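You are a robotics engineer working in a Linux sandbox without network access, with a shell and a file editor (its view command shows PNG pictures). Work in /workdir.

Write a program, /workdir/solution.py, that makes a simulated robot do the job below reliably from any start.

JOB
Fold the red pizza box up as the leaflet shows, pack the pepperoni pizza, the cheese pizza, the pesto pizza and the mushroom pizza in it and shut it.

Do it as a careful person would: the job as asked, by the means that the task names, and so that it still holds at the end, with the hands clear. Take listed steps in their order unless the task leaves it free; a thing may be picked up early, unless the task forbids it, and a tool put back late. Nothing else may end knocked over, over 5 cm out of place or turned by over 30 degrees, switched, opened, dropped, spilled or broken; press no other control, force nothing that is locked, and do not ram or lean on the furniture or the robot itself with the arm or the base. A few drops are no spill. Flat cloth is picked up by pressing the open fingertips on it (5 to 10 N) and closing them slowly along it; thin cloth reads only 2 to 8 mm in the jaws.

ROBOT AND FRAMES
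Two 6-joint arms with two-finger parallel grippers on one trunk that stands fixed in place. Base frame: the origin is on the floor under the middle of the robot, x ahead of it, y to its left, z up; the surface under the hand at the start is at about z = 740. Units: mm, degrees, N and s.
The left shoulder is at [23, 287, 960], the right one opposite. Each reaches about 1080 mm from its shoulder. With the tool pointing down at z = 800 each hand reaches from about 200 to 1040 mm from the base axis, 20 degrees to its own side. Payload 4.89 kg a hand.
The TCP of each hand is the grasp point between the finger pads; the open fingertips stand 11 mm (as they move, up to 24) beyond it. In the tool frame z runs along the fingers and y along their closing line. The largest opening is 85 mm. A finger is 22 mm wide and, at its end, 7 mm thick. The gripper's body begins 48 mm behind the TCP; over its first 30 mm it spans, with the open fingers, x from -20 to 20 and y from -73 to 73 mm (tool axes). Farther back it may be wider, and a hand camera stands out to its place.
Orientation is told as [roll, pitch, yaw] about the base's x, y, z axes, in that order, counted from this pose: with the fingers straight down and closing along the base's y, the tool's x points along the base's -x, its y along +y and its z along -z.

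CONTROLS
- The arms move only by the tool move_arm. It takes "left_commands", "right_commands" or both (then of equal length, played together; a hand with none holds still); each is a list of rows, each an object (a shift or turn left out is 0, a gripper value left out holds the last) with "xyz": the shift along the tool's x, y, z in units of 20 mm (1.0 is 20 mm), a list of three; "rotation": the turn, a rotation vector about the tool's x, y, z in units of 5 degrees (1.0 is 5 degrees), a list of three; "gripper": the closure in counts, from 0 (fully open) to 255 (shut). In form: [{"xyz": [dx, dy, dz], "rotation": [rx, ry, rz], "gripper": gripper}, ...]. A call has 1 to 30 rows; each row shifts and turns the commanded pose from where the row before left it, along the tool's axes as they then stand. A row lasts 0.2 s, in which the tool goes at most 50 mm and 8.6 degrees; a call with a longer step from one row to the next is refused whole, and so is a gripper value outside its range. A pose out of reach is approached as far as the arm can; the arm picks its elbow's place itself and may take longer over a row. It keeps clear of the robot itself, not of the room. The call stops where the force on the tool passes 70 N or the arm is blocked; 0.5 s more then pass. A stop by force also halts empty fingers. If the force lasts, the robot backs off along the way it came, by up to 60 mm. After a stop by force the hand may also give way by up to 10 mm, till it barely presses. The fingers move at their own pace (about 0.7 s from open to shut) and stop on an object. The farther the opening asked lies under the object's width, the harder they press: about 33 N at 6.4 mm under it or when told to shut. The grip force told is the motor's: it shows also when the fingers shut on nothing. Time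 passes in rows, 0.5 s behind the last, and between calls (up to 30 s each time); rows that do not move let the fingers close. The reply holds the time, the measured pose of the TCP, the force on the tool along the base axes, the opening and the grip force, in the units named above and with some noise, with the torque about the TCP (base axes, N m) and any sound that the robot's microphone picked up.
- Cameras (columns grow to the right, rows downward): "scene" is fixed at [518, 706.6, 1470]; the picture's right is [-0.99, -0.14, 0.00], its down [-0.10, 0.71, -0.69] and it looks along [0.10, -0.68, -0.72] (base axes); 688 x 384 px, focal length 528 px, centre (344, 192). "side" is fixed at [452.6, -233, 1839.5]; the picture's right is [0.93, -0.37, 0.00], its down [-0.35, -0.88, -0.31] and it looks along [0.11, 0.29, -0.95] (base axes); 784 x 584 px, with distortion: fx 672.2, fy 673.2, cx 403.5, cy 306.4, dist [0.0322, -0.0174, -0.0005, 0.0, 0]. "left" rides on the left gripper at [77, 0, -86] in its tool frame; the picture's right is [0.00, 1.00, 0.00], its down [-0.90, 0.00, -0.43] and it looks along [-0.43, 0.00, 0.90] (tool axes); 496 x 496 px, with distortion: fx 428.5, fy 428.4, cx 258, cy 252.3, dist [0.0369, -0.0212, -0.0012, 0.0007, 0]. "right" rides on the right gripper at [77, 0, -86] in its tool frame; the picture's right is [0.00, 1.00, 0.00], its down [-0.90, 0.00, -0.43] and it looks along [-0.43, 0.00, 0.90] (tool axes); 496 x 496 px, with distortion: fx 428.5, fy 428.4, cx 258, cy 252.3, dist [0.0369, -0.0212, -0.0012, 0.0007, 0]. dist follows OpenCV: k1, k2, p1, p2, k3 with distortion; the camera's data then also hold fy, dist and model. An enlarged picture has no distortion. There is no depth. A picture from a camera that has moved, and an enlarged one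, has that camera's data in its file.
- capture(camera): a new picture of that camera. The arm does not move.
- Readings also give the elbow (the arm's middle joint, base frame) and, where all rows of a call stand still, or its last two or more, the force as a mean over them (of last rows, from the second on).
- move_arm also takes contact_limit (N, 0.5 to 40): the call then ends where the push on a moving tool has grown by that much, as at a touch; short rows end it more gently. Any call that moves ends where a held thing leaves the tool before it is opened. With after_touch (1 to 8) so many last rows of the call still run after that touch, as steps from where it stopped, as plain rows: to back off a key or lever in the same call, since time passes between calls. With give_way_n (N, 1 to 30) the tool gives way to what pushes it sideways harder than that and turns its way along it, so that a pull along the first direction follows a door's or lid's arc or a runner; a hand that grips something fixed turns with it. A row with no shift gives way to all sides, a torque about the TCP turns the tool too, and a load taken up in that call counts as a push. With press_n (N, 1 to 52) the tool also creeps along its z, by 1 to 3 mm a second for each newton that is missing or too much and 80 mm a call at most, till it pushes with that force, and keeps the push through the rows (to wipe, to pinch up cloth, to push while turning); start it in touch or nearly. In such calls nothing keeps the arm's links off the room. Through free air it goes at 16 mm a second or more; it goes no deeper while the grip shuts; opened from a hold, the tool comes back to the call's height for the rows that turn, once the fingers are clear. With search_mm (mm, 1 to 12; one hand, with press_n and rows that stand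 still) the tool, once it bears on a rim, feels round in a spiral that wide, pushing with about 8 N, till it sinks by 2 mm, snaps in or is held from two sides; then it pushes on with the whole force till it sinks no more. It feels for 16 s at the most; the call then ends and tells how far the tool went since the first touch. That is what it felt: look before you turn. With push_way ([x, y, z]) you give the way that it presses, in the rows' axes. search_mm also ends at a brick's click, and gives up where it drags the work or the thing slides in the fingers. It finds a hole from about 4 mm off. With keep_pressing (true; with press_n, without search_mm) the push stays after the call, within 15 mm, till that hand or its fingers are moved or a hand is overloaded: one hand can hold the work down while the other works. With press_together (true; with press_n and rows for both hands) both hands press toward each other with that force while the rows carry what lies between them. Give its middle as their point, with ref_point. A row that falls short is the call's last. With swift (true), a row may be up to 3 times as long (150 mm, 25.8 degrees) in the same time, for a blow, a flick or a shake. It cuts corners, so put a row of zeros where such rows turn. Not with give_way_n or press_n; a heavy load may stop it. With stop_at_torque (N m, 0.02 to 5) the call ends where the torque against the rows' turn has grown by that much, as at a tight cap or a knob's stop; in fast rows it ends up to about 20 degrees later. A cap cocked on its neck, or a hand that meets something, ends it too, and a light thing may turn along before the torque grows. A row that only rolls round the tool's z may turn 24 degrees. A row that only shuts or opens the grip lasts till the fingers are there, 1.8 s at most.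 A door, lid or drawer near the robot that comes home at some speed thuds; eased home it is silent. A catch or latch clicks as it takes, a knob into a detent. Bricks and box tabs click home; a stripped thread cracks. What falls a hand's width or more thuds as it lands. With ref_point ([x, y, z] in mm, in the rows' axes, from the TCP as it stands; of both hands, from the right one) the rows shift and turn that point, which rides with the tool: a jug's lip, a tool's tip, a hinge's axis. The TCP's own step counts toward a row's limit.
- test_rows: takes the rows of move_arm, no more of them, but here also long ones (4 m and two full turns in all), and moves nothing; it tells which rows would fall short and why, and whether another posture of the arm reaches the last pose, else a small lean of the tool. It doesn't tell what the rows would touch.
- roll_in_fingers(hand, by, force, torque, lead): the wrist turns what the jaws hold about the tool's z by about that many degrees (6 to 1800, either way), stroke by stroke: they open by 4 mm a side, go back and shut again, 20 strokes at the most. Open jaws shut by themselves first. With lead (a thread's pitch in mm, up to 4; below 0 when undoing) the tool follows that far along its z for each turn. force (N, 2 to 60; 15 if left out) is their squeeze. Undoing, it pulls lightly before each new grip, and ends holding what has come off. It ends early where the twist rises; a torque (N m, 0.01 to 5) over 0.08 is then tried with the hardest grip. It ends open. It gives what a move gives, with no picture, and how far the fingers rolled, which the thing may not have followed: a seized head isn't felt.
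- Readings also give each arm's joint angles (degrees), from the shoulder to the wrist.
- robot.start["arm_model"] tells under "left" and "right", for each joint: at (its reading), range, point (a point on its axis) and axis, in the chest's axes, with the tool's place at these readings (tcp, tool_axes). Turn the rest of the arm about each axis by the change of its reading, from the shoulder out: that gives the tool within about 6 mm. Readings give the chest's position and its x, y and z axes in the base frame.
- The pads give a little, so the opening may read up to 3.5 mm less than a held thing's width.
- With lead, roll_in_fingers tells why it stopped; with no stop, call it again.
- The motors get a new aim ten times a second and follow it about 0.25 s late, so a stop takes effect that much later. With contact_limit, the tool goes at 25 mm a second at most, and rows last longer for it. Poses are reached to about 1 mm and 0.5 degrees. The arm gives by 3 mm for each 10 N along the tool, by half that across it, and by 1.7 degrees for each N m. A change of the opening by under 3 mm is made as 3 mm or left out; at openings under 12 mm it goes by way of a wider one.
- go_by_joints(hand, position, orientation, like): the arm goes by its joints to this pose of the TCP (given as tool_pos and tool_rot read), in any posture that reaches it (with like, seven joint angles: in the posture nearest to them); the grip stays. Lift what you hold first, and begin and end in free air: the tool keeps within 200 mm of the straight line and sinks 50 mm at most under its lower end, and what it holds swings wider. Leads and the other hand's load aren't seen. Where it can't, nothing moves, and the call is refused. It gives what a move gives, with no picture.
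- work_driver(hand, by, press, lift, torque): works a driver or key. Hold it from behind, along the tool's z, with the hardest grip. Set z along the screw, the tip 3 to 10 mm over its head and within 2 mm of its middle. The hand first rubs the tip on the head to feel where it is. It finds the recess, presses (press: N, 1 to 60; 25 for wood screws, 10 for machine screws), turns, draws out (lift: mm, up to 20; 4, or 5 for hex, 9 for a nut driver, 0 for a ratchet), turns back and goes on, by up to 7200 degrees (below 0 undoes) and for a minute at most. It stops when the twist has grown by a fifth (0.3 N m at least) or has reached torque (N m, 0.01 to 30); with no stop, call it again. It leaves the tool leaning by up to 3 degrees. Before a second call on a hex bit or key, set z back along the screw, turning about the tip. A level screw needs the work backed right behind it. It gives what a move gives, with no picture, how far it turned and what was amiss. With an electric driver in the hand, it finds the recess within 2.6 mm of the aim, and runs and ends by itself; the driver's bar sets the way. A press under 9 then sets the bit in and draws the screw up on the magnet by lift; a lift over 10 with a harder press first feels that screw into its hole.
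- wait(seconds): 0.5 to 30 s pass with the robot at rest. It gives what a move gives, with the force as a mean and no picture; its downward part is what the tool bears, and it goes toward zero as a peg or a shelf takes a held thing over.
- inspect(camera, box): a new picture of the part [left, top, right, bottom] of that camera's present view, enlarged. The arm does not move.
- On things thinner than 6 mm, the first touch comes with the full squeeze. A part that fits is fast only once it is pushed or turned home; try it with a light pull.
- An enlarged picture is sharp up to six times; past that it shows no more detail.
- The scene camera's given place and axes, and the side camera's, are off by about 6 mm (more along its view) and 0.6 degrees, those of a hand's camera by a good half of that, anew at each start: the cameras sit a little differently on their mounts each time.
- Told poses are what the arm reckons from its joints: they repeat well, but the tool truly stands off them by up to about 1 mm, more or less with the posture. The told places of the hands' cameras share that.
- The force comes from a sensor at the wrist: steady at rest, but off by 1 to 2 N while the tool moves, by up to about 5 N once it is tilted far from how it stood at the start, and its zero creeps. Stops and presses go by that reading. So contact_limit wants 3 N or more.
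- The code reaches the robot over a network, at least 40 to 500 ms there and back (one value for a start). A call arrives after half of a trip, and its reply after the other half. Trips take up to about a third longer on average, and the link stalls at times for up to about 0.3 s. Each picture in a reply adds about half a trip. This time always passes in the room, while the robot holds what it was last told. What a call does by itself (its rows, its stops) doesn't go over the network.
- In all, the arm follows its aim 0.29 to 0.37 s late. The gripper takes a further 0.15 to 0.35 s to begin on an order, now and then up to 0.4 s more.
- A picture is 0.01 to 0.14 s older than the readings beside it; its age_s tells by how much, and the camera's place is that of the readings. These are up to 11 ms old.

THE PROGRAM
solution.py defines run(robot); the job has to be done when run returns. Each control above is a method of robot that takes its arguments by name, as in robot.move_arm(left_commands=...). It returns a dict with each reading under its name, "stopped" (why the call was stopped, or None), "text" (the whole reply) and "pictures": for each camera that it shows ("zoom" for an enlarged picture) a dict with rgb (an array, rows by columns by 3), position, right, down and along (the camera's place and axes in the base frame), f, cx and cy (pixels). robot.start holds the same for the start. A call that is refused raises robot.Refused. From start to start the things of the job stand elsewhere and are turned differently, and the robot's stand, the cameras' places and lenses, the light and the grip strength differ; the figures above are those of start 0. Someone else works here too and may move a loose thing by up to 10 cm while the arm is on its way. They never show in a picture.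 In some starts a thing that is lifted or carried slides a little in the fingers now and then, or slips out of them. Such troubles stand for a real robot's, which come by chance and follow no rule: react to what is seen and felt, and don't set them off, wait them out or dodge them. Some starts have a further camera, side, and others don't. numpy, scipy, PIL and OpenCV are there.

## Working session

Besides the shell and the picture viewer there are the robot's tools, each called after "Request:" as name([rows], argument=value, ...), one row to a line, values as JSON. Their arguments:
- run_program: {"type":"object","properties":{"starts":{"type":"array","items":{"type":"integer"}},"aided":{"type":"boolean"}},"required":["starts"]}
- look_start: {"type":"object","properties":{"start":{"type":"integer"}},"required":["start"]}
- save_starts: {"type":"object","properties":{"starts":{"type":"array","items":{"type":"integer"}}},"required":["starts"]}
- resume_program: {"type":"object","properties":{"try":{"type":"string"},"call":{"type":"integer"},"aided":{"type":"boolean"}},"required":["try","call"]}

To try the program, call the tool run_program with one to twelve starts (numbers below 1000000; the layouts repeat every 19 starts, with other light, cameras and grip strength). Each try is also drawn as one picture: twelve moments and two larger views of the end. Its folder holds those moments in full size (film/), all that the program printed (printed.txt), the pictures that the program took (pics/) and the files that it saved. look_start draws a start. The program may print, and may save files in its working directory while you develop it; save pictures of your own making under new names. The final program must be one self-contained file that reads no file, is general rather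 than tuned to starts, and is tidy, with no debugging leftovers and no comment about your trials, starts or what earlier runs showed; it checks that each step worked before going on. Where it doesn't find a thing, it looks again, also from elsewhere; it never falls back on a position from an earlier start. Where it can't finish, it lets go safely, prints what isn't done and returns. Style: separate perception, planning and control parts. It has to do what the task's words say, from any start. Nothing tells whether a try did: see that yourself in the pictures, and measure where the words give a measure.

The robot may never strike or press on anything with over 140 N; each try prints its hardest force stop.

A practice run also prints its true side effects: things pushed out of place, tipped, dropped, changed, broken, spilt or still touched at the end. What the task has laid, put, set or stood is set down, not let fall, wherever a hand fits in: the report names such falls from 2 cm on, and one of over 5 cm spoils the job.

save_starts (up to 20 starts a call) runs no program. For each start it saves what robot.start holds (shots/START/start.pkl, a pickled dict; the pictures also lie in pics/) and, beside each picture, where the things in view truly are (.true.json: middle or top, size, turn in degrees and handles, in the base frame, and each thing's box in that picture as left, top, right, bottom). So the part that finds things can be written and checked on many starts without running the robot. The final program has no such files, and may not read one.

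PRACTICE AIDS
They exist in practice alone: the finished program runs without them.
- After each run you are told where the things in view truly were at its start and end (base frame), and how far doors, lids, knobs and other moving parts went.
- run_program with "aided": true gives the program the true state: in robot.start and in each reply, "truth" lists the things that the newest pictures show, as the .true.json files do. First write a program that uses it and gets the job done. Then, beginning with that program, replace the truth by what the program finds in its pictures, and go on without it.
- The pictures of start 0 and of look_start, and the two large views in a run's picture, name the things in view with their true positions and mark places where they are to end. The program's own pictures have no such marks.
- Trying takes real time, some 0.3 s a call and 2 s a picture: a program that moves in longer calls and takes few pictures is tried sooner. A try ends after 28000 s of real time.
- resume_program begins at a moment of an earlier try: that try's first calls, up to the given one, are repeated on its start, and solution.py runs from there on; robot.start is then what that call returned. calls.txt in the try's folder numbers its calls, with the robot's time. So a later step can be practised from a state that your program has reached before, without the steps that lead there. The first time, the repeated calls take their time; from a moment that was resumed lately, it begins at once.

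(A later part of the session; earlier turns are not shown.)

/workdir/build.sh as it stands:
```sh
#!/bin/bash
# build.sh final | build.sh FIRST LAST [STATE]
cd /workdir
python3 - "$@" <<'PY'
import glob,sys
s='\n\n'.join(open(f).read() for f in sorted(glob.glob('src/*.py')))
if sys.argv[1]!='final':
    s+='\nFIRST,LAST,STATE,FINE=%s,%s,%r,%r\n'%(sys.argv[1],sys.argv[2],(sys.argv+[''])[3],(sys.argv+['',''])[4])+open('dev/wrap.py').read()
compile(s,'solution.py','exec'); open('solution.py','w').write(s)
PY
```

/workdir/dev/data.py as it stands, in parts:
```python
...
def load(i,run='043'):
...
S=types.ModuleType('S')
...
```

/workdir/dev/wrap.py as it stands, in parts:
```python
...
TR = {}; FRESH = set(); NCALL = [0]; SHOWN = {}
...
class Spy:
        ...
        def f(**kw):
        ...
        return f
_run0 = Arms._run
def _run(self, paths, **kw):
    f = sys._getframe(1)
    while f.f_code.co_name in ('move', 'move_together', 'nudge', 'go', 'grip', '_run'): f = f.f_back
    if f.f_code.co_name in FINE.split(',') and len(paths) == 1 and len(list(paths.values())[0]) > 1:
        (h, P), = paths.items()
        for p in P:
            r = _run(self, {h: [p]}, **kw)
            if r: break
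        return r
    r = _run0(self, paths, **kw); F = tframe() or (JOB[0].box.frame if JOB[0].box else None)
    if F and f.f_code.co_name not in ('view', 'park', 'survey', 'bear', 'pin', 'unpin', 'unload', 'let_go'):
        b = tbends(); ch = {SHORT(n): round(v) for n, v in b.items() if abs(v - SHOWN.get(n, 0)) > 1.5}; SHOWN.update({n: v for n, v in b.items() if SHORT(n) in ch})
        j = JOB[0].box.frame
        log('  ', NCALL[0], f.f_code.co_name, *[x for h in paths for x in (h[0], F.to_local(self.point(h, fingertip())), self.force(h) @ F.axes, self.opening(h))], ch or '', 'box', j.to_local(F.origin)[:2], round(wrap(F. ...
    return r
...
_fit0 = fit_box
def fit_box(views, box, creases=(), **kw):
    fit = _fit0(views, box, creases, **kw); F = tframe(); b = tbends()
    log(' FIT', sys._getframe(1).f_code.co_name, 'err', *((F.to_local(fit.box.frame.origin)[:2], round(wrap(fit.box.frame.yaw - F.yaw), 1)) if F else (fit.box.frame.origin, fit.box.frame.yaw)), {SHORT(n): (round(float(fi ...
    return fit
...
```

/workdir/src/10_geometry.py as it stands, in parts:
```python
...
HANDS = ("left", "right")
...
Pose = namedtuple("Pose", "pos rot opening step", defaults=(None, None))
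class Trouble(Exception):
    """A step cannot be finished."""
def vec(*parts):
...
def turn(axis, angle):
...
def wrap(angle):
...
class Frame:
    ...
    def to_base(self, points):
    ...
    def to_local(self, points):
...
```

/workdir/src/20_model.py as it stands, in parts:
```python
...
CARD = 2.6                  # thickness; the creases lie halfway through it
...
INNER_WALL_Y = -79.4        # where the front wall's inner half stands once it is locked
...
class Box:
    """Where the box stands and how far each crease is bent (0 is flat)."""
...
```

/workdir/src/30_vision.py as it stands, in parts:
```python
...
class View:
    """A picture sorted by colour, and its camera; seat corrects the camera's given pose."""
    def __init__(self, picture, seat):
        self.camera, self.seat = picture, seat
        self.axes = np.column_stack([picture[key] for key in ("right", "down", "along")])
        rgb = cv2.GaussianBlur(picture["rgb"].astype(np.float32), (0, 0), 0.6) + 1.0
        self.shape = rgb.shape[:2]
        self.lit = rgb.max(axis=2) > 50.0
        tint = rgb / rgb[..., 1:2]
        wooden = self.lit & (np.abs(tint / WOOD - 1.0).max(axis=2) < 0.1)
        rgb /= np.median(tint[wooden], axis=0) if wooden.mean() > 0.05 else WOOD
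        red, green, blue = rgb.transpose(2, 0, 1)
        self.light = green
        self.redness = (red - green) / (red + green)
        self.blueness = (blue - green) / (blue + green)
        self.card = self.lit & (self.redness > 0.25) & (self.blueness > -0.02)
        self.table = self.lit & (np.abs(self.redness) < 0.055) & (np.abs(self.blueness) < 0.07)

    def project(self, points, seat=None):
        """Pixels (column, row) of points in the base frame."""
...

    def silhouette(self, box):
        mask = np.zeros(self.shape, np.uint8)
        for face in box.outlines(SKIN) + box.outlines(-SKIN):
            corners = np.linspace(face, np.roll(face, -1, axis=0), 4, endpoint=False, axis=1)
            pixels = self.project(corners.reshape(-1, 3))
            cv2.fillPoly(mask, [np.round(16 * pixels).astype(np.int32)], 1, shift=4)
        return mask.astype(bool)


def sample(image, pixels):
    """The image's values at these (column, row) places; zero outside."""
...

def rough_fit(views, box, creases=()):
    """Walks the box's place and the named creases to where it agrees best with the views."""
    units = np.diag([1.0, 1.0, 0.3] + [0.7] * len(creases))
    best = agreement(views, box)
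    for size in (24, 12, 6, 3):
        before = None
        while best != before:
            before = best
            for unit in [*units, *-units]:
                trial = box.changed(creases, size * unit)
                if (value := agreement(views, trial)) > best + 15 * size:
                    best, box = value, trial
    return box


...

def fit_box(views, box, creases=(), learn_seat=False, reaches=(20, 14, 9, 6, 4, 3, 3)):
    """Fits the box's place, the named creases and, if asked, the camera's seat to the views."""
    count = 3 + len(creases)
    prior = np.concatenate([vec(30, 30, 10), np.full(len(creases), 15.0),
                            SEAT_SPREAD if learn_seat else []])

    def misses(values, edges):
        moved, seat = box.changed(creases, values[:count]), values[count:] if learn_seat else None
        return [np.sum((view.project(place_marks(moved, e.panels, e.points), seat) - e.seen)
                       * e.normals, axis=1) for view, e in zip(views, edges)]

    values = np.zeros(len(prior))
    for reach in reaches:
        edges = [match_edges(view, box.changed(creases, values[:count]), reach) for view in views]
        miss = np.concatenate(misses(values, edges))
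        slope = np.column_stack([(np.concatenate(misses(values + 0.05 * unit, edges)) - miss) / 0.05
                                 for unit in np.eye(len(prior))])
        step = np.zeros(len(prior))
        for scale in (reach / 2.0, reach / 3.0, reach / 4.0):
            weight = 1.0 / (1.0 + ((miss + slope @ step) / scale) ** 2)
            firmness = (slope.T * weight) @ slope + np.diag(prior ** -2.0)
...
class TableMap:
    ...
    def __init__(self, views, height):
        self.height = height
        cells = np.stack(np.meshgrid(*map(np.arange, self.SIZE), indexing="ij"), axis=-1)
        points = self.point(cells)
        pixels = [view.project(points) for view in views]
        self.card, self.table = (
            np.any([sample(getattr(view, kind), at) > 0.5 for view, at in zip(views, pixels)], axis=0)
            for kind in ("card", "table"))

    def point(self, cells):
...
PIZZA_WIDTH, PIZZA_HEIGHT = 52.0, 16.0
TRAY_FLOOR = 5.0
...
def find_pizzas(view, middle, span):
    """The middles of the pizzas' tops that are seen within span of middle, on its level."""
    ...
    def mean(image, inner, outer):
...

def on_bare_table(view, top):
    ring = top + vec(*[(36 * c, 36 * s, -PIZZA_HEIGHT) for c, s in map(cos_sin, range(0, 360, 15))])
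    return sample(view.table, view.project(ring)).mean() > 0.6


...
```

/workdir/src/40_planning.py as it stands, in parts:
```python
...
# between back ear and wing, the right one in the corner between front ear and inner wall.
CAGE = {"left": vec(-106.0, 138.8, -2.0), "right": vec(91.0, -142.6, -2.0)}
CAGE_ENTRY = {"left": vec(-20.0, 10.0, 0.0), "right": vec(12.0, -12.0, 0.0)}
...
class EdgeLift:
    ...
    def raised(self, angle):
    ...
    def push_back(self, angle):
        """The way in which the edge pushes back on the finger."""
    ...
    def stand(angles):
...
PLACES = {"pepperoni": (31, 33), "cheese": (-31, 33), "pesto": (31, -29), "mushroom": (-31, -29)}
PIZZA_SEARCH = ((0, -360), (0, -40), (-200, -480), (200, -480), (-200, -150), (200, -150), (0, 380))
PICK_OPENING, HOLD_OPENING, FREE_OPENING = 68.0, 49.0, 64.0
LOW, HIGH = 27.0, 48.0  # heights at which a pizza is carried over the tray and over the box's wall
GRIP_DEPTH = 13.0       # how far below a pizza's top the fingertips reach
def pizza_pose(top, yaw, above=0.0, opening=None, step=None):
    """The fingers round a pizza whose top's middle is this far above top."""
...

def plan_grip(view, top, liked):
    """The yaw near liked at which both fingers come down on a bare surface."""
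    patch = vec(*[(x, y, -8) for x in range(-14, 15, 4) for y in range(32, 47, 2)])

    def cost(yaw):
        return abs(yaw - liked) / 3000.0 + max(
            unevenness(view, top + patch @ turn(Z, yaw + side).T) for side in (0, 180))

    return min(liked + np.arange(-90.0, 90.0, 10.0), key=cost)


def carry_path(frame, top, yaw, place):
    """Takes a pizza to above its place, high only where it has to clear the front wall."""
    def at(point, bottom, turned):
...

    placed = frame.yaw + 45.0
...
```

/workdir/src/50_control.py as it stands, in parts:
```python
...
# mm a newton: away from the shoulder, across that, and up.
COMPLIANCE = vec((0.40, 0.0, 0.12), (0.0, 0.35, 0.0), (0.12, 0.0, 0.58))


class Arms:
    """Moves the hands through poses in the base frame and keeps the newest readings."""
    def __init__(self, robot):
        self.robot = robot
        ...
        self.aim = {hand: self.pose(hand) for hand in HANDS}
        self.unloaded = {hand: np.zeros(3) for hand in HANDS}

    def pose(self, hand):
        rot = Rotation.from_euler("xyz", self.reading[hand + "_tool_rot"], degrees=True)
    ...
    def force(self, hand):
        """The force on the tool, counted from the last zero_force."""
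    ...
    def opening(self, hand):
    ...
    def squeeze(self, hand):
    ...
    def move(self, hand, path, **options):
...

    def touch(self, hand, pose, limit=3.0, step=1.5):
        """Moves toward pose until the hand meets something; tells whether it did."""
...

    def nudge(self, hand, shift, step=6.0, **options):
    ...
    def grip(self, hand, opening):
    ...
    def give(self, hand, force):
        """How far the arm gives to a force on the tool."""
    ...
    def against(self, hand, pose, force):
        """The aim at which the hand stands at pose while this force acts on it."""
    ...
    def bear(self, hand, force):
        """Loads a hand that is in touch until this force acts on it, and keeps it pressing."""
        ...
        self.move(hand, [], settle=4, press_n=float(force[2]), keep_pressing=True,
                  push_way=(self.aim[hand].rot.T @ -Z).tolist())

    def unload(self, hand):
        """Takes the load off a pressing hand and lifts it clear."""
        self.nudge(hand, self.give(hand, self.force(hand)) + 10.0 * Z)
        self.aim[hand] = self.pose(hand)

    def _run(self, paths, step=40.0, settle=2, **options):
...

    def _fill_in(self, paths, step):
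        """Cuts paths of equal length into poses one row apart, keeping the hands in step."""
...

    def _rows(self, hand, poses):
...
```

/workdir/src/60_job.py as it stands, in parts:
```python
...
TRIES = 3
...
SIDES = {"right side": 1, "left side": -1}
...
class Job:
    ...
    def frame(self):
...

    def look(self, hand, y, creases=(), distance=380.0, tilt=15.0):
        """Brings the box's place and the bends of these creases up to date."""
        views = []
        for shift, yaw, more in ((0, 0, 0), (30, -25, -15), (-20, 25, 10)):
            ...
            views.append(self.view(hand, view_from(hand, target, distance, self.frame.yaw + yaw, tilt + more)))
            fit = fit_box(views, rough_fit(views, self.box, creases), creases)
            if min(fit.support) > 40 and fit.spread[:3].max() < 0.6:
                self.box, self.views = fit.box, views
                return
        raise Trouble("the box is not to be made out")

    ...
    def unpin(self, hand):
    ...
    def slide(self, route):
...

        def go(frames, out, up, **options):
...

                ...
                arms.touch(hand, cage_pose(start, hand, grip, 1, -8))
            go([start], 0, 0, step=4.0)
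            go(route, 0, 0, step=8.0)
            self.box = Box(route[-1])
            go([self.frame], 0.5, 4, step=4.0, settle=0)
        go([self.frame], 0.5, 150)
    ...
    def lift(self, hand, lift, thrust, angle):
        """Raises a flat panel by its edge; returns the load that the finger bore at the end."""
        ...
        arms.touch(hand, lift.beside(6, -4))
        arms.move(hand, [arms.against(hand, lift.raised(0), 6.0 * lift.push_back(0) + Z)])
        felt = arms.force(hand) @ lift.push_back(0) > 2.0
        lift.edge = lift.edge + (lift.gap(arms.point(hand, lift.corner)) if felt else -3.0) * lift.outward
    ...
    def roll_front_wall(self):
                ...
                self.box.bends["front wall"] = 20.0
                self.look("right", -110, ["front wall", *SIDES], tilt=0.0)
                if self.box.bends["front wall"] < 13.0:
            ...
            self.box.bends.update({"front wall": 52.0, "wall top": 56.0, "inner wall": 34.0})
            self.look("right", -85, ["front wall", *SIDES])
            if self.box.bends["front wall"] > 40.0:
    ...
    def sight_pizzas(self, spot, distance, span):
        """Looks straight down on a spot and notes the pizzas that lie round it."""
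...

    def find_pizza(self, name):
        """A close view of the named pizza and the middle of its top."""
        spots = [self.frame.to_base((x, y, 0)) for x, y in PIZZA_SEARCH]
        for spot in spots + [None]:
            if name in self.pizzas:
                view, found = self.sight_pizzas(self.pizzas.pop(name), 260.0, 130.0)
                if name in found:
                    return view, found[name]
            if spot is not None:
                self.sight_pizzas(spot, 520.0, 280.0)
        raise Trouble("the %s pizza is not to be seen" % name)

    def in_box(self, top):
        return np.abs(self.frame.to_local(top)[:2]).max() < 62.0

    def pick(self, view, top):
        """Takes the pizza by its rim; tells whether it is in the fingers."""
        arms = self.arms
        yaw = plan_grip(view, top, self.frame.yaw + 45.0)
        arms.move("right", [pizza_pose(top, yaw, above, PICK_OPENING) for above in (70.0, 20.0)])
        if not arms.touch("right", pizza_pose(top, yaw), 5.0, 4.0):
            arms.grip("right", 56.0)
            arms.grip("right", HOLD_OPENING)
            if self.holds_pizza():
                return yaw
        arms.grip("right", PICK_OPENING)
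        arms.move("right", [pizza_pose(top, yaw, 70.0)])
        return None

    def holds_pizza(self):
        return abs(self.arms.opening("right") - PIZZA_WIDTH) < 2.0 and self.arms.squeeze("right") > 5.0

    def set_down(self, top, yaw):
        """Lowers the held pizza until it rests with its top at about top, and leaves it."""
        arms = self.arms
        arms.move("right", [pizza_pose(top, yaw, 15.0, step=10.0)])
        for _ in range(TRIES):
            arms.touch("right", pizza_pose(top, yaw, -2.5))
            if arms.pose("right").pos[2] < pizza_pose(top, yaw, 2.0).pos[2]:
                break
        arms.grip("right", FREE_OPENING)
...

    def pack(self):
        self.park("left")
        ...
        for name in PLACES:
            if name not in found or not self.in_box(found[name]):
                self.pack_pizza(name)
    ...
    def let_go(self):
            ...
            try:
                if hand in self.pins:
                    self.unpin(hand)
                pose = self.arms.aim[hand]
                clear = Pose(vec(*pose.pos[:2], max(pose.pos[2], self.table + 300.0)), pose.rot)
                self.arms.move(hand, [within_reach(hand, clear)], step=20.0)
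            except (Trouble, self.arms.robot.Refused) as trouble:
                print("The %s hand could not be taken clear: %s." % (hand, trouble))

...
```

```bash
cd /workdir && for s in 1 3 4 6; do echo "== $s"; grep -E "^STEP|FIT" runs/055_start$s/log.txt | sed -n '5,60p' | sed "s/'//g; s/STEP \([0-9]*\) .*/S\1/; s/ FIT look err//; s/ \+/ /g" | awk '/^S9/{exit}1' | cut -c1-200; done
```

```text
== 1
 FIT learn_seat err [0.6 1.2] -0.2 sp [0.1 0.1 0. ] [133, 125, 238, 144, 137, 173] [ 0.2 1.2 -2.9 0.3 0.1 -0.1]
S1
 [0.3 0.9] -0.2 sp [0.1 0.2 0. ] [178] 
 [0.4 0.8] -0.1 {rs: (90.1, 86.0)} sp [0.1 0.2 0. 0.3] [161] 
 [0.2 0.9] -0.1 {rs: (89.7, 86.0), ls: (90.6, 86.8)} sp [0.3 0.2 0.1 0.5 1. ] [121] 
S2
 [-0.3 0.4] -0.2 {rs: (85.1, 82.4), ls: (87.9, 83.0)} sp [0.3 0.2 0.1 0.5 0.7] [132] 
S3
 [0.4 0.8] 0.1 {rs: (86.3, 82.4), ls: (86.7, 83.0)} sp [0.2 0.3 0. 0.4 0.5] [109] 
 [1.2 0. ] -0.1 {rs: (86.2, 82.4), ls: (85.9, 83.0)} sp [0.3 0.2 0.1 0.5 0.7] [95] 
 [ 1.2 -0.6] -0.0 {rs: (85.8, 82.3), ls: (87.8, 83.5)} sp [0.4 0.2 0.1 0.6 0.8] [75] 
S4
 [ 2.2 -1.1] -0.1 {fw: (-1.9, -0.0), rs: (91.6, 86.3), ls: (87.8, 87.1)} sp [ 0.5 0.4 0.2 1. 0.8 15. ] [73] 
 [2.1 0.6] 0.1 {fw: (17.5, 17.3), rs: (90.6, 86.3), ls: (87.8, 87.1)} sp [ 0.5 0.2 0.2 1. 0.7 15. ] [74] 
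 [ 2. -2.3] -0.0 {fw: (57.1, 52.2), rs: (91.1, 86.3), ls: (96.2, 87.1)} sp [ 0.2 3. 0.1 5.3 0.4 15. ] [104] 
 [ 2.2 -10.2] 0.0 {fw: (69.9, 52.2), rs: (91.5, 86.3), ls: (89.6, 87.1)} sp [0.3 0.7 0.1 1.1 0.4 1.1] [100, 93] 
 [1.9 4.9] 0.0 {fw: (41.7, 52.2), rs: (91.2, 86.3), ls: (90.6, 87.1)} sp [0.2 0.3 0.1 0.7 0.3 0.6] [143, 140, 132] 
S5
S6
 [ 0.3 -0.7] -0.2 {rs: (92.6, 89.7), ls: (95.2, 89.7)} sp [0.4 0.1 0.1 0.6 0.7] [148] 
 [-0.6 1.3] -0.2 {bw: (2.5, 0.4), lid: (-3.0, None), rs: (92.8, 89.7), ls: (95.4, 89.7)} sp [0.3 0.2 0.1 1.5 1.9 0.6 0.7] [160] 
== 3
 FIT learn_seat err [-0.1 0.7] 0.1 sp [0.1 0.1 0. ] [131, 151, 244, 145, 151, 178] [ 0.1 -2.6 -4.5 0.1 -0.1 0.2]
S1
 [-0.1 -0.3] -0.2 sp [0.1 0.2 0. ] [186] 
 [-0.1 -0.1] 0.0 {rs: (89.2, 85.6)} sp [0.1 0.2 0. 0.2] [182] 
 [-0.9 -0. ] 0.1 {rs: (89.2, 85.6), ls: (90.8, 86.8)} sp [0.2 0.2 0.1 0.4 0.8] [138] 
S2
 [-0.5 -0.2] 0.3 {rs: (85.2, 81.7), ls: (87.1, 82.6)} sp [0.2 0.2 0.1 0.4 0.8] [137] 
S3
 [-0.4 -0.2] 0.3 {rs: (85.2, 81.7), ls: (85.5, 82.6)} sp [0.2 0.3 0. 0.3 0.6] [126] 
 [0. 1.3] 0.1 {rs: (86.5, 81.7), ls: (84.7, 82.6)} sp [0.3 0.2 0.1 0.5 0.8] [93] 
 [0.2 1.3] 0.2 {rs: (86.1, 82.1), ls: (87.6, 83.5)} sp [0.3 0.2 0.1 0.5 0.6] [81] 
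S4
 [1.1 1.8] 0.1 {fw: (18.1, 19.8), rs: (90.9, 85.9), ls: (85.5, 87.1)} sp [ 0.5 0.2 0.2 0.9 0.8 15. ] [73] 
 [ 0.8 -2.5] -0.0 {fw: (59.2, 52.2), rs: (91.0, 85.9), ls: (93.9, 87.1)} sp [ 0.3 3.4 0.1 5.9 0.4 15. ] [101] 
 [0.3 6. ] -0.0 {fw: (42.1, 52.2), rs: (90.2, 85.9), ls: (93.9, 87.1)} sp [ 0.2 0.4 0.1 0.8 0.4 15. ] [146, 140] 
S5
S6
 [-0.3 0.7] -0.3 {rs: (92.3, 89.4), ls: (94.7, 89.4)} sp [0.4 0.1 0.1 0.6 0.7] [149] 
 [-1. 0.3] 0.1 {bw: (2.3, 0.4), lid: (-2.5, None), rs: (92.7, 89.4), ls: (94.5, 89.4)} sp [0.3 0.2 0.1 1.5 1.9 0.5 1. ] [168] 
 [-0.6 0.1] 0.1 {bw: (3.1, 0.6), lid: (-3.4, None), rs: (93.6, 89.4), ls: (93.7, 89.4)} sp [0.4 0.2 0.1 1.5 1.9 0.5 1.2] [162] 
 [-0.5 0. ] 0.0 {bw: (15.4, 12.7), lid: (-5.8, -2.7), rs: (93.3, 89.4), ls: (94.1, 89.4)} sp [0.3 0.2 0.1 1.3 1.7 0.5 1.1] [163] 
 [-0.3 0.5] 0.1 {bw: (42.3, 41.6), lid: (-0.6, -0.0), rs: (93.7, 89.3), ls: (93.0, 89.3)} sp [0.3 0.2 0.1 0.6 0.7 0.6 1.3] [149] 
S7
 [-0.2 0.3] 0.0 {bw: (42.1, 41.6), lid: (-0.5, -0.0), rs: (93.8, 89.3), ls: (93.2, 89.3)} sp [0.3 0.2 0.1 0.6 0.7 0.6 1.3] [149] 
 [0.2 0.2] 0.2 {bw: (41.8, 41.4), lid: (-0.4, 0.1), rs: (94.1, 89.3), ls: (93.0, 89.3), lw: (59.3, None)} sp [0.4 0.2 0.1 0.7 0.9 0.6 1.3 0.7] [146] 
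 [0.1 0.5] 0.2 {bw: (43.1, 42.0), lid: (-2.2, -1.1), rs: (93.7, 89.3), ls: (92.8, 89.3), lw: (91.2, None)} sp [0.4 0.2 0.1 0.9 1.1 0.6 1.2 6.6] [120] 
 [-0.4 0.3] 0.1 {bw: (43.0, 42.0), lid: (-2.2, -1.1), rs: (93.4, 89.3), ls: (93.5, 89.3), lw: (97.8, None)} sp [0.4 0.3 0.1 1. 1.1 0.6 1.3 1.3] [118] 
 [-1.3 -0. ] -0.2 {bw: (42.0, 42.3), lid: (-1.2, -1.5), rs: (92.0, 89.3), ls: (95.4, 89.3), lw: (97.8, None), rw: (56.9, None)} sp [0.3 0.2 0.1 1.1 1.3 0.5 1. 0.8 0.9] [126] 
 [-0.9 0.1] -0.1 {bw: (44.1, 42.2), lid: (-3.5, -1.1), rs: (92.9, 89.3), ls: (94.0, 89.3), lw: (97.7, None), rw: (98.4, None)} sp [0.4 0.3 0.1 1.4 1.7 0.6 1.2 1. 0.6] [122] 
S8
 [-1. -0.4] 0.0 {bw: (43.0, 41.2), lid: (-3.0, -0.0), rs: (92.3, 89.3), ls: (95.1, 89.3), flap: (61.9, None), lw: (92.6, None), rw: (98.3, None)} sp [0.3 0.3 0.1 1.5 1.9 0.5 1.1 1.4 5.8 0.7] [102] 
== 4
 FIT learn_seat err [ 0.2 -0.3] 0.1 sp [0.1 0.1 0. ] [127, 146, 236, 147, 140, 168] [-0.1 -6.4 9.1 -0.1 0.1 -0.1]
S1
 [ 0.3 -0.9] 0.1 sp [0.1 0.2 0. ] [173] 
 [ 0.5 -1. ] -0.1 {rs: (89.1, 84.7)} sp [0.1 0.2 0. 0.3] [156] 
 [-0.7 -1.1] -0.2 {rs: (87.5, 84.7), ls: (89.5, 86.8)} sp [0.3 0.2 0.1 0.5 1.1] [122] 
S2
 [-0.5 -1.5] -0.1 {rs: (82.7, 80.3), ls: (87.3, 82.5)} sp [0.3 0.3 0.1 0.5 1.2] [113] 
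S3
 [-0.5 -1.6] -0.2 {rs: (83.1, 80.3), ls: (86.2, 82.5)} sp [0.2 0.3 0. 0.4 0.8] [115] 
 [-0.9 0.4] -0.2 {rs: (84.6, 80.3), ls: (86.2, 82.5)} sp [ 0.4 0.2 0.1 0.6 15. ] [86] 
 [-0.6 0.5] -0.2 {rs: (84.7, 81.1), ls: (87.6, 83.2)} sp [0.4 0.2 0.1 0.6 1.1] [74] 
S4
 [-0.3 0.4] -0.1 {fw: (18.3, 19.5), rs: (89.3, 85.0), ls: (87.6, 87.1)} sp [ 0.5 0.2 0.2 0.9 0.7 15. ] [74] 
 [-0.6 -3.8] -0.2 {fw: (59.7, 52.1), rs: (89.7, 85.0), ls: (104.4, 87.1)} sp [ 0.3 3.4 0.1 5.8 0.4 15. ] [103] 
 [-1. -2.9] -0.2 {fw: (58.0, 52.1), rs: (89.1, 85.0), ls: (96.0, 87.1)} sp [ 0.2 1.7 0.1 3.1 0.4 15. ] [106, 92] 
 [-0.6 3.5] -0.2 {fw: (45.6, 52.1), rs: (89.6, 85.0), ls: (104.4, 87.1)} sp [ 0.2 0.7 0.1 1.4 0.3 15. ] [112, 100, 104] 
== 6
 FIT learn_seat err [1.5 1.4] -0.1 sp [0.1 0.1 0. ] [130, 123, 238, 144, 137, 169] [ 2.4 2.4 -1.4 -0. -0.1 -0.1]
S1
 [1.3 1. ] -0.1 sp [0.1 0.2 0. ] [178] 
 [1.2 1.2] -0.0 {rs: (89.1, 84.8)} sp [0.1 0.2 0. 0.3] [165] 
 [0.5 1. ] -0.1 {rs: (88.3, 84.8), ls: (91.5, 87.4)} sp [0.3 0.2 0.1 0.5 0.9] [116] 
S2
 [0.4 0.7] -0.2 {rs: (84.2, 81.2), ls: (87.1, 82.8)} sp [0.2 0.2 0.1 0.4 0.9] [132] 
S3
 [0.8 0.4] -0.0 {rs: (84.6, 81.2), ls: (86.1, 82.8)} sp [0.2 0.3 0. 0.3 0.9] [119] 
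 [ 0.3 -0.6] -0.1 {rs: (85.0, 81.2), ls: (84.0, 82.8)} sp [0.4 0.2 0.1 0.6 1.2] [90] 
 [ 0. -0.4] -0.0 {rs: (85.1, 81.3), ls: (100.8, 83.9)} sp [ 0.4 0.2 0.1 0.7 15. ] [67] 
S4
 [ 1.1 -1.9] -0.2 {fw: (-1.5, 0.9), rs: (90.2, 85.1), ls: (100.8, 87.7)} sp [ 0.5 0.3 0.2 1. 0.8 15. ] [73] 
 [ 1. -0.4] -0.2 {fw: (17.4, 17.2), rs: (89.9, 85.1), ls: (100.8, 87.6)} sp [ 0.5 0.3 0.2 1. 0.8 15. ] [73] 
 [ 0.6 -4.3] -0.3 {fw: (58.4, 52.2), rs: (89.2, 85.1), ls: (100.8, 87.7)} sp [ 0.3 3.3 0.1 5.7 0.5 15. ] [100] 
 [ 0.2 -4.2] -0.3 {fw: (58.4, 52.2), rs: (88.7, 85.1), ls: (100.8, 87.7)} sp [ 0.3 2. 0.1 3.5 0.4 15. ] [98, 85] 
 [ 0.7 -2.5] -0.3 {fw: (55.6, 52.2), rs: (89.4, 85.1), ls: (100.8, 87.7)} sp [ 0.2 1.3 0.1 2.4 0.3 15. ] [100, 88, 97] 
```

```bash
cd /workdir && python3 - <<'E'
import re
def sub(f, a, b, n=1):
    s=open(f).read(); assert s.count(a)>=1, (f,a); assert n!=1 or s.count(a)==1, (f,a,s.count(a)); open(f,'w').write(s.replace(a,b))
C='src/50_control.py'; V='src/30_vision.py'; P='src/40_planning.py'; J='src/60_job.py'
# ---- control
sub(C,'''COMPLIANCE = vec((0.40, 0.0, 0.12), (0.0, 0.35, 0.0), (0.12, 0.0, 0.58))
''','''COMPLIANCE = vec((0.40, 0.0, 0.12), (0.0, 0.35, 0.0), (0.12, 0.0, 0.58))
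CREEP = 1.5             # mm a row at which a finger meets or rubs hard things without a knock
''')
sub(C,'''        self.unloaded = {hand: np.zeros(3) for hand in HANDS}
''','''        self.unloaded = {hand: np.zeros(3) for hand in HANDS}
        self.loads = {}         # the force that each pressing hand is to bear
''')
sub(C,'limit=3.0, step=1.5','limit=3.0, step=CREEP')
sub(C,'''                  push_way=(self.aim[hand].rot.T @ -Z).tolist())
''','''                  push_way=(self.aim[hand].rot.T @ -Z).tolist())
        self.loads[hand] = force
''')
sub(C,'''        self.nudge(hand, self.give(hand, self.force(hand)) + 10.0 * Z)
        self.aim[hand] = self.pose(hand)
''','''        self.loads.pop(hand, None)
        self.nudge(hand, self.give(hand, self.force(hand)) + 10.0 * Z)
        self.anchor(hand)

    def anchor(self, hand):
        """Counts further moves from where the hand is read to stand."""
        self.aim[hand] = Pose(self.pose(hand).pos, self.aim[hand].rot)
''')
s=open(C).read()
a=s.index('    def _run('); b=s.index('    def _fill_in(')
s=s[:a]+'''    def _run(self, paths, step=40.0, settle=2, knocks=3, **options):
        """Runs each hand through its poses.  Returns why it stopped early, or None.

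        Slow work that a knock has stopped is taken up again at a crawl.
        """
        todo = self._fill_in(paths, step)
        for hand, poses in todo.items():
            poses += [poses[-1] if poses else self.aim[hand]] * settle
        count = len(poses)
        done = 0
        while done < count:
            rows = {hand + "_commands": self._rows(hand, poses[done:done + 30])
                    for hand, poses in todo.items()}
            self.reading = self.robot.move_arm(**rows, **options)
            text, stopped = self.reading["text"], self.reading["stopped"]
            self.clicks += sum(line.count("click") for line in text.split("\\n") if "heard" in line)
            if not stopped and "out of reach" not in text:
                done += 30
                continue
            if stopped and "as much as was asked" in stopped:
                for hand in todo:
                    self.anchor(hand)
                return stopped
            self.aim.update({hand: self.pose(hand) for hand in todo})
            if not (row := re.search(r"stopped in row (\\d+)", stopped or "")):
                return stopped or "out of reach"
            done += int(row.group(1))
            if "left the tool" in stopped:
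                continue
            rest = {hand: poses[max(done - 3, 0):] for hand, poses in todo.items()}
            pace = max(np.linalg.norm(poses[0].pos - poses[:2][-1].pos) for poses in rest.values())
            if options or not knocks or pace > 8.0:
                return stopped
            for hand in set(self.loads) - set(todo):
                self.bear(hand, self.loads[hand])
            return self._run(rest, 1.0, 0, knocks - 1)
        return None

'''+s[b:]
open(C,'w').write(s)
# ---- vision
sub(V,'''        self.table = self.lit & (np.abs(self.redness) < 0.055) & (np.abs(self.blueness) < 0.07)
''','''        self.table = self.lit & (np.abs(self.redness) < 0.055) & (np.abs(self.blueness) < 0.07)
        self.tray = (self.redness < -0.03) & (self.blueness > 0.1)
''')
sub(V,'''def rough_fit(views, box, creases=()):
    """Walks the box's place and the named creases to where it agrees best with the views."""
    units = np.diag([1.0, 1.0, 0.3] + [0.7] * len(creases))
''','''def rough_fit(views, box, creases=(), loose=True):
    """Walks the named creases, and a loose box's place, to where it agrees best with the views."""
    units = np.diag([1.0, 1.0, 0.3] + [0.7] * len(creases))[0 if loose else 3:]
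''')
sub(V,'''def fit_box(views, box, creases=(), learn_seat=False, reaches=(20, 14, 9, 6, 4, 3, 3)):
    """Fits the box's place, the named creases and, if asked, the camera's seat to the views."""
    count = 3 + len(creases)
    prior = np.concatenate([vec(30, 30, 10), np.full(len(creases), 15.0),
''','''def fit_box(views, box, creases=(), loose=True, learn_seat=False):
    """Fits the named creases, a loose box's place and, if asked, the camera's seat to the views."""
    count = 3 + len(creases)
    prior = np.concatenate([vec(30, 30, 10) if loose else np.full(3, 0.01), np.full(len(creases), 15.0),
''')
sub(V,'    for reach in reaches:','    for reach in (20, 14, 9, 6, 4, 3, 3):')
s=open(V).read()
s=s[:s.index('def on_bare_table')]+'''def shows(view, kind, points):
    """Whether the view shows this kind of surface (card, table or tray) at these points."""
    return sample(getattr(view, kind), view.project(points)) > 0.5


def on_tray(view, top):
    ring = vec(*[(36 * c, 36 * s, -PIZZA_HEIGHT) for c, s in map(cos_sin, range(0, 360, 10))])
    return shows(view, "tray", top + ring).mean() > 0.33
'''
open(V,'w').write(s)
sub(V,'''        pixels = [view.project(points) for view in views]
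        self.card, self.table = (
            np.any([sample(getattr(view, kind), at) > 0.5 for view, at in zip(views, pixels)], axis=0)
            for kind in ("card", "table"))
''','''        self.card, self.table = (np.any([view.shows(kind, points) for view in views], axis=0)
                                 for kind in ("card", "table"))
''')
sub(V,'''def shows(view, kind, points):
    """Whether the view shows this kind of surface (card, table or tray) at these points."""
    return sample(getattr(view, kind), view.project(points)) > 0.5


''','')
sub(V,'shows(view, "tray", top + ring)','view.shows("tray", top + ring)')
sub(V,'''    def silhouette(self, box):''','''    def shows(self, kind, points):
        """Whether this kind of surface (card, table or tray) is seen at these points."""
        return sample(getattr(self, kind), self.project(points)) > 0.5

    def silhouette(self, box):''')
# ---- planning
sub(P,'CAGE = {"left": vec(-106.0, 138.8, -2.0), "right": vec(91.0, -142.6, -2.0)}','CAGE = {"left": vec(-106.0, 138.8, -1.6), "right": vec(91.0, -142.6, -1.6)}')
sub(P,'LOW, HIGH = 27.0, 48.0  # heights at which a pizza is carried over the tray and over the box\'s wall','LOW, HIGH = 35.0, 56.0  # heights at which a pizza is carried over the tray and over the box\'s wall')
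s=open(P).read()
a=s.index('def plan_grip('); b=s.index('def carry_path(')
s=s[:a]+'''def plan_grip(is_free, top, liked, failed):
    """The yaw near liked, and away from those that failed, at which both fingers find room."""
    patch = vec(*[(x, y, -PIZZA_HEIGHT) for x in range(-14, 15, 4) for y in range(30, 45, 2)])

    def cost(yaw):
        room = min(is_free(top + patch @ turn(Z, yaw + side).T).mean() for side in (0, 180))
        return abs(yaw - liked) / 1500.0 + 0.2 * sum(abs(wrap(2 * (yaw - other))) < 50 for other in failed) - room

    return min(liked + np.arange(-90.0, 90.0, 10.0), key=cost)


'''+s[b:]
open(P,'w').write(s)
# ---- job
sub(J,'''    def look(self, hand, y, creases=(), distance=380.0, tilt=15.0):
        """Brings the box's place and the bends of these creases up to date."""
''','''    def look(self, hand, y, creases=(), distance=380.0, tilt=15.0, loose=True):
        """Brings the bends of these creases, and the place of a loose box, up to date."""
''')
sub(J,'''            fit = fit_box(views, rough_fit(views, self.box, creases), creases)
            if min(fit.support) > 40 and fit.spread[:3].max() < 0.6:
                self.box, self.views = fit.box, views
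                return
''','''            fit = fit_box(views, rough_fit(views, self.box, creases, loose), creases, loose)
            if max(fit.support) > 40 and fit.spread[:3].max() < 0.6:
                seen = {name: fit.box.bends[name] for name, spread in zip(creases, fit.spread[3:]) if spread < 10.0}
                self.box, self.views = Box(fit.box.frame, {**self.box.bends, **seen}), views
                return
''')
sub(J,'''            go([start], 0, 0, step=4.0)
            go(route, 0, 0, step=8.0)
''','''            go([start] + route, 0, 0, step=CREEP)
''')
sub(J,'go([self.frame], 0.5, 4, step=4.0, settle=0)','go([self.frame], 0.5, 4, step=CREEP, settle=0)')
sub(J,'''        arms.move(hand, [arms.against(hand, lift.raised(0), 6.0 * lift.push_back(0) + Z)])
''','''        arms.move(hand, [arms.against(hand, lift.raised(0), 6.0 * lift.push_back(0) + Z)._replace(step=CREEP)])
''')
sub(J,'''self.look("right", -110, ["front wall", *SIDES], tilt=0.0)''','''self.look("right", -110, ["front wall"], tilt=0.0, loose=False)''')
sub(J,'''self.look("right", -85, ["front wall", *SIDES])''','''self.look("right", -85, ["front wall"], loose=False)''')
s=open(J).read()
a=s.index('    def find_pizza('); b=s.index('    def pack(self)')
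s=s[:a]+'''    def find_pizza(self, name):
        """A close view from straight above the named pizza, and the middle of its top."""
        spots = [self.frame.to_base((x, y, 0)) for x, y in PIZZA_SEARCH]
        for spot in spots + [None]:
            for _ in range(TRIES):
                if name not in self.pizzas:
                    break
                guess = self.pizzas.pop(name)
                view, found = self.sight_pizzas(guess, 260.0, 130.0)
                if name in found and np.linalg.norm((found[name] - guess)[:2]) < 30.0:
                    return view, found[name]
            if spot is not None:
                self.sight_pizzas(spot, 520.0, 280.0)
        raise Trouble("the %s pizza is not to be seen" % name)

    def in_box(self, points, margin=0.0):
        return np.abs(self.frame.to_local(points)[..., :2]).max(axis=-1) < -INNER_WALL_Y - margin

    def plan_pick(self, name, view, top, failed):
        """The pizza's top at its true height, and the yaw at which to take it."""
        ground, floor = (("card", CARD) if self.in_box(top) else
                         ("tray", TRAY_FLOOR) if on_tray(view, top) else ("table", 0.0))

        def is_free(points):
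            free = self.in_box(points, 3.0) if ground == "card" else view.shows(ground, points)
            for other in set(self.pizzas) - {name}:
                free &= np.linalg.norm((points - self.pizzas[other])[:, :2], axis=1) > PIZZA_WIDTH / 2.0
            return free

        top = vec(*top[:2], self.table + floor + PIZZA_HEIGHT)
        return top, plan_grip(is_free, top, self.frame.yaw + 45.0, failed)

    def pick(self, top, yaw):
        """Takes the pizza by its rim; tells whether it is in the fingers."""
        arms = self.arms
        arms.move("right", [pizza_pose(top, yaw, above, PICK_OPENING) for above in (70.0, 22.0)])
        arms.anchor("right")
        if arms.touch("right", pizza_pose(top, yaw), 5.0, 2.5):
            arms.nudge("right", 0.5 * Z)
        if arms.pose("right").pos[2] < pizza_pose(top, yaw, GRIP_DEPTH - 2.5).pos[2]:
            arms.grip("right", 56.0)
            arms.grip("right", HOLD_OPENING)
            if self.holds_pizza():
                return True
        self.leave_pizza(PICK_OPENING)
        return False

    def holds_pizza(self):
        return abs(self.arms.opening("right") - PIZZA_WIDTH) < 2.0 and self.arms.squeeze("right") > 5.0

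    def leave_pizza(self, opening=FREE_OPENING):
        self.arms.grip("right", opening)
        self.arms.nudge("right", 70.0 * Z, 15.0)

    def carry(self, name, path):
        """Follows path for as long as the pizza stays in the fingers; tells whether it did."""
        for pose in path:
            self.arms.move("right", [pose], settle=0)
            self.pizzas[name] = pose.pos
            if not self.holds_pizza():
                self.arms.nudge("right", 70.0 * Z, 20.0)
                return False
        return True

    def lower(self, top, yaw):
        """Lowers the held pizza until it rests; tells whether that is with its top near top."""
        arms = self.arms
        if arms.touch("right", pizza_pose(top, yaw, GRIP_DEPTH), step=3.0):
            return False
        for _ in range(TRIES):
            arms.touch("right", pizza_pose(top, yaw, -2.5))
            if arms.pose("right").pos[2] < pizza_pose(top, yaw, 2.0).pos[2]:
                break
        return True

    def pack_pizza(self, name):
        """Takes the pizza to its place in the box until it is seen to lie there."""
        failed = []
        for _ in range(3 * TRIES):
            self.look("right", 20, [], 420.0)
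            place = self.frame.to_base((*PLACES[name], CARD + PIZZA_HEIGHT))
            view, top = self.find_pizza(name)
            if np.linalg.norm((top - place)[:2]) < 6.0:
                return
            top, yaw = self.plan_pick(name, view, top, failed)
            if not self.pick(top, yaw):
                failed.append(yaw)
                continue
            path = carry_path(self.frame, top, yaw, place)
            if not self.carry(name, path):
                continue
            if not self.lower(place, self.frame.yaw + 45.0):
                if not self.carry(name, path[::-1]):
                    continue
                self.lower(top, yaw)
            self.leave_pizza()
        raise Trouble("the %s pizza could not be packed" % name)

'''+s[b:]
s=s.replace('if name not in found or not self.in_box(found[name]):','if name not in found or not self.in_box(found[name], 20.0):')
s=s.replace('''                if hand in self.pins:
                    self.unpin(hand)
''','''                if hand in self.pins:
                    self.unpin(hand)
                if hand == "right" and self.holds_pizza():
                    pose = self.arms.aim[hand]
                    self.arms.touch(hand, pose._replace(pos=vec(*pose.pos[:2], self.table + 22.0)))
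                    self.leave_pizza()
''')
open(J,'w').write(s)
# wrapper: log the held pizza
sub('dev/wrap.py',"ch or '', 'box',","ch or '', *held(self, f), 'box',")
sub('dev/wrap.py',"_run0 = Arms._run","""def held(arms, f):
    if f.f_code.co_name not in ('carry', 'lower', 'touch', 'pick'): return ()
    P = [(np.linalg.norm(d), n[:3], d) for n, t in TR.items() if n.endswith(' pizza') and n in FRESH for d in [np.array(t['centre']) - arms.pose('right').pos]]
    return min(P, key=lambda p: p[0])[1:] if P and min(p[0] for p in P) < 80 else ()
_run0 = Arms._run""")
sub('dev/wrap.py',"def fit_box(views, box, creases=(), **kw):\n    fit = _fit0(views, box, creases, **kw)","def fit_box(views, box, creases=(), loose=True, **kw):\n    fit = _fit0(views, box, creases, loose, **kw)")
sub('dev/wrap.py',"def _run(self, paths, **kw):\n","def _run(self, paths, *a, **kw):\n    if a: return _run0(self, paths, *a, **kw)\n")
E
./build.sh 0 10; cat dev/data.py | head -40; python3 - <<'E'
import json
print(open('/workdir/runs/055_start3/pics/397_right.json').read()[:600])
E
```

```text
import pickle,glob,numpy as np,sys,types
np.set_printoptions(precision=2,suppress=True,linewidth=200)
def load(i,run='043'):
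    return pickle.load(open(f'/workdir/runs/{run}_start{i}/data.pkl','rb'))
S=types.ModuleType('S')
exec(compile('\n\n'.join(open(f).read() for f in sorted(glob.glob('/workdir/src/[1-5]*.py'))),'S','exec'),S.__dict__)
def truth(d):
    tr={}
    for v in [d['start']]+d['views']:
        for t in v['truth']: tr[t['name']]=t
    return tr
def trueframe(tr):
    L={'left side':(-81.5,0),'right side':(81.5,0),'back wall':(0,86.6),'front wall':(0,-86.6),'lid':(0,127.5),'lid flap':(0,290.5),'wall top':(0,-127.5),'inner wall':(0,-134.6)}
    A=[(0,0)];B=[tr['red pizza box']['centre'][:2]]
    for n,p in L.items():
        n='red pizza box '+n
        if n in tr: A.append(p); B.append(tr[n]['pivot'][:2])
    A=np.array(A,float);B=np.array(B,float); a=A-A.mean(0);c=B-B.mean(0)
    y=np.degrees(np.arctan2((a[:,0]*c[:,1]-a[:,1]*c[:,0]).sum(),(a*c).sum()))
    return S.Frame([*(B-A@S.turn(S.Z,y)[:2,:2].T).mean(0),740],y)
{"position": [719.9, -288.2, 1016.9], "right": [-0.0082, 1.0, 0.007], "down": [0.9999, 0.0082, 0.0125], "along": [0.0125, 0.0071, -0.9999], "f": 428.5, "cx": 258.0, "cy": 252.3, "fy": 428.4, "dist": [0.0369, -0.0212, -0.0012, 0.0007, 0], "model": "radial", "age_s": 0.053}
```

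```bash
cd /workdir && cat > dev/t_grip.py <<'E'
import sys,json,pickle; sys.path.insert(0,'dev')
from data import *
from PIL import Image
import cv2
st=pickle.load(open('runs/055_start3/state9.pkl','rb')); seat=st[0]['seats']['right']
out=[]
for n,name in ((397,'mushroom'),(445,'mushroom'),(378,'pesto'),(318,'pepperoni'),(339,'cheese'),(360,'pesto')):
    p=json.load(open(f'runs/055_start3/pics/{n}_right.json')); p={k:np.array(v) if isinstance(v,list) else v for k,v in p.items()}
    p['rgb']=np.array(Image.open(f'runs/055_start3/pics/{n}_right.png').convert('RGB'))
    v=S.View(p,seat); lv=np.array([*(p['position'][:2]+[-40,0]),761]); top=S.find_pizzas(v,lv,130.)[name]
    g='tray' if S.on_tray(v,top) else 'table'
    yaw=S.plan_grip(lambda P:v.shows(g,P),top,45,[]); print(n,g,top,yaw)
    im=p['rgb'].copy(); im[getattr(v,g)]//=2
    for side in (0,180):
        P=top+np.array([(x,y,-16) for x,y in ((-11,34),(11,34),(11,41),(-11,41))])@S.turn(S.Z,yaw+side).T
        cv2.polylines(im,[v.project(P).astype(np.int32)],True,(255,255,0),1)
    out.append(cv2.resize(im,(330,330)))
Image.fromarray(np.vstack([np.hstack(out[:3]),np.hstack(out[3:])])).save('dev/m.png')
E
python3 dev/t_grip.py
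```

```text
397 tray [ 666.9 -266.2  761. ] 125.0
445 tray [ 666.8 -266.6  761. ] -25.0
378 table [633.9   8.5 761. ] 75.0
318 tray [ 801.9 -312.2  761. ] 25.0
339 tray [ 754.2 -237.8  761. ] 55.0
360 tray [ 729.3 -360.3  761. ] 45.0
```

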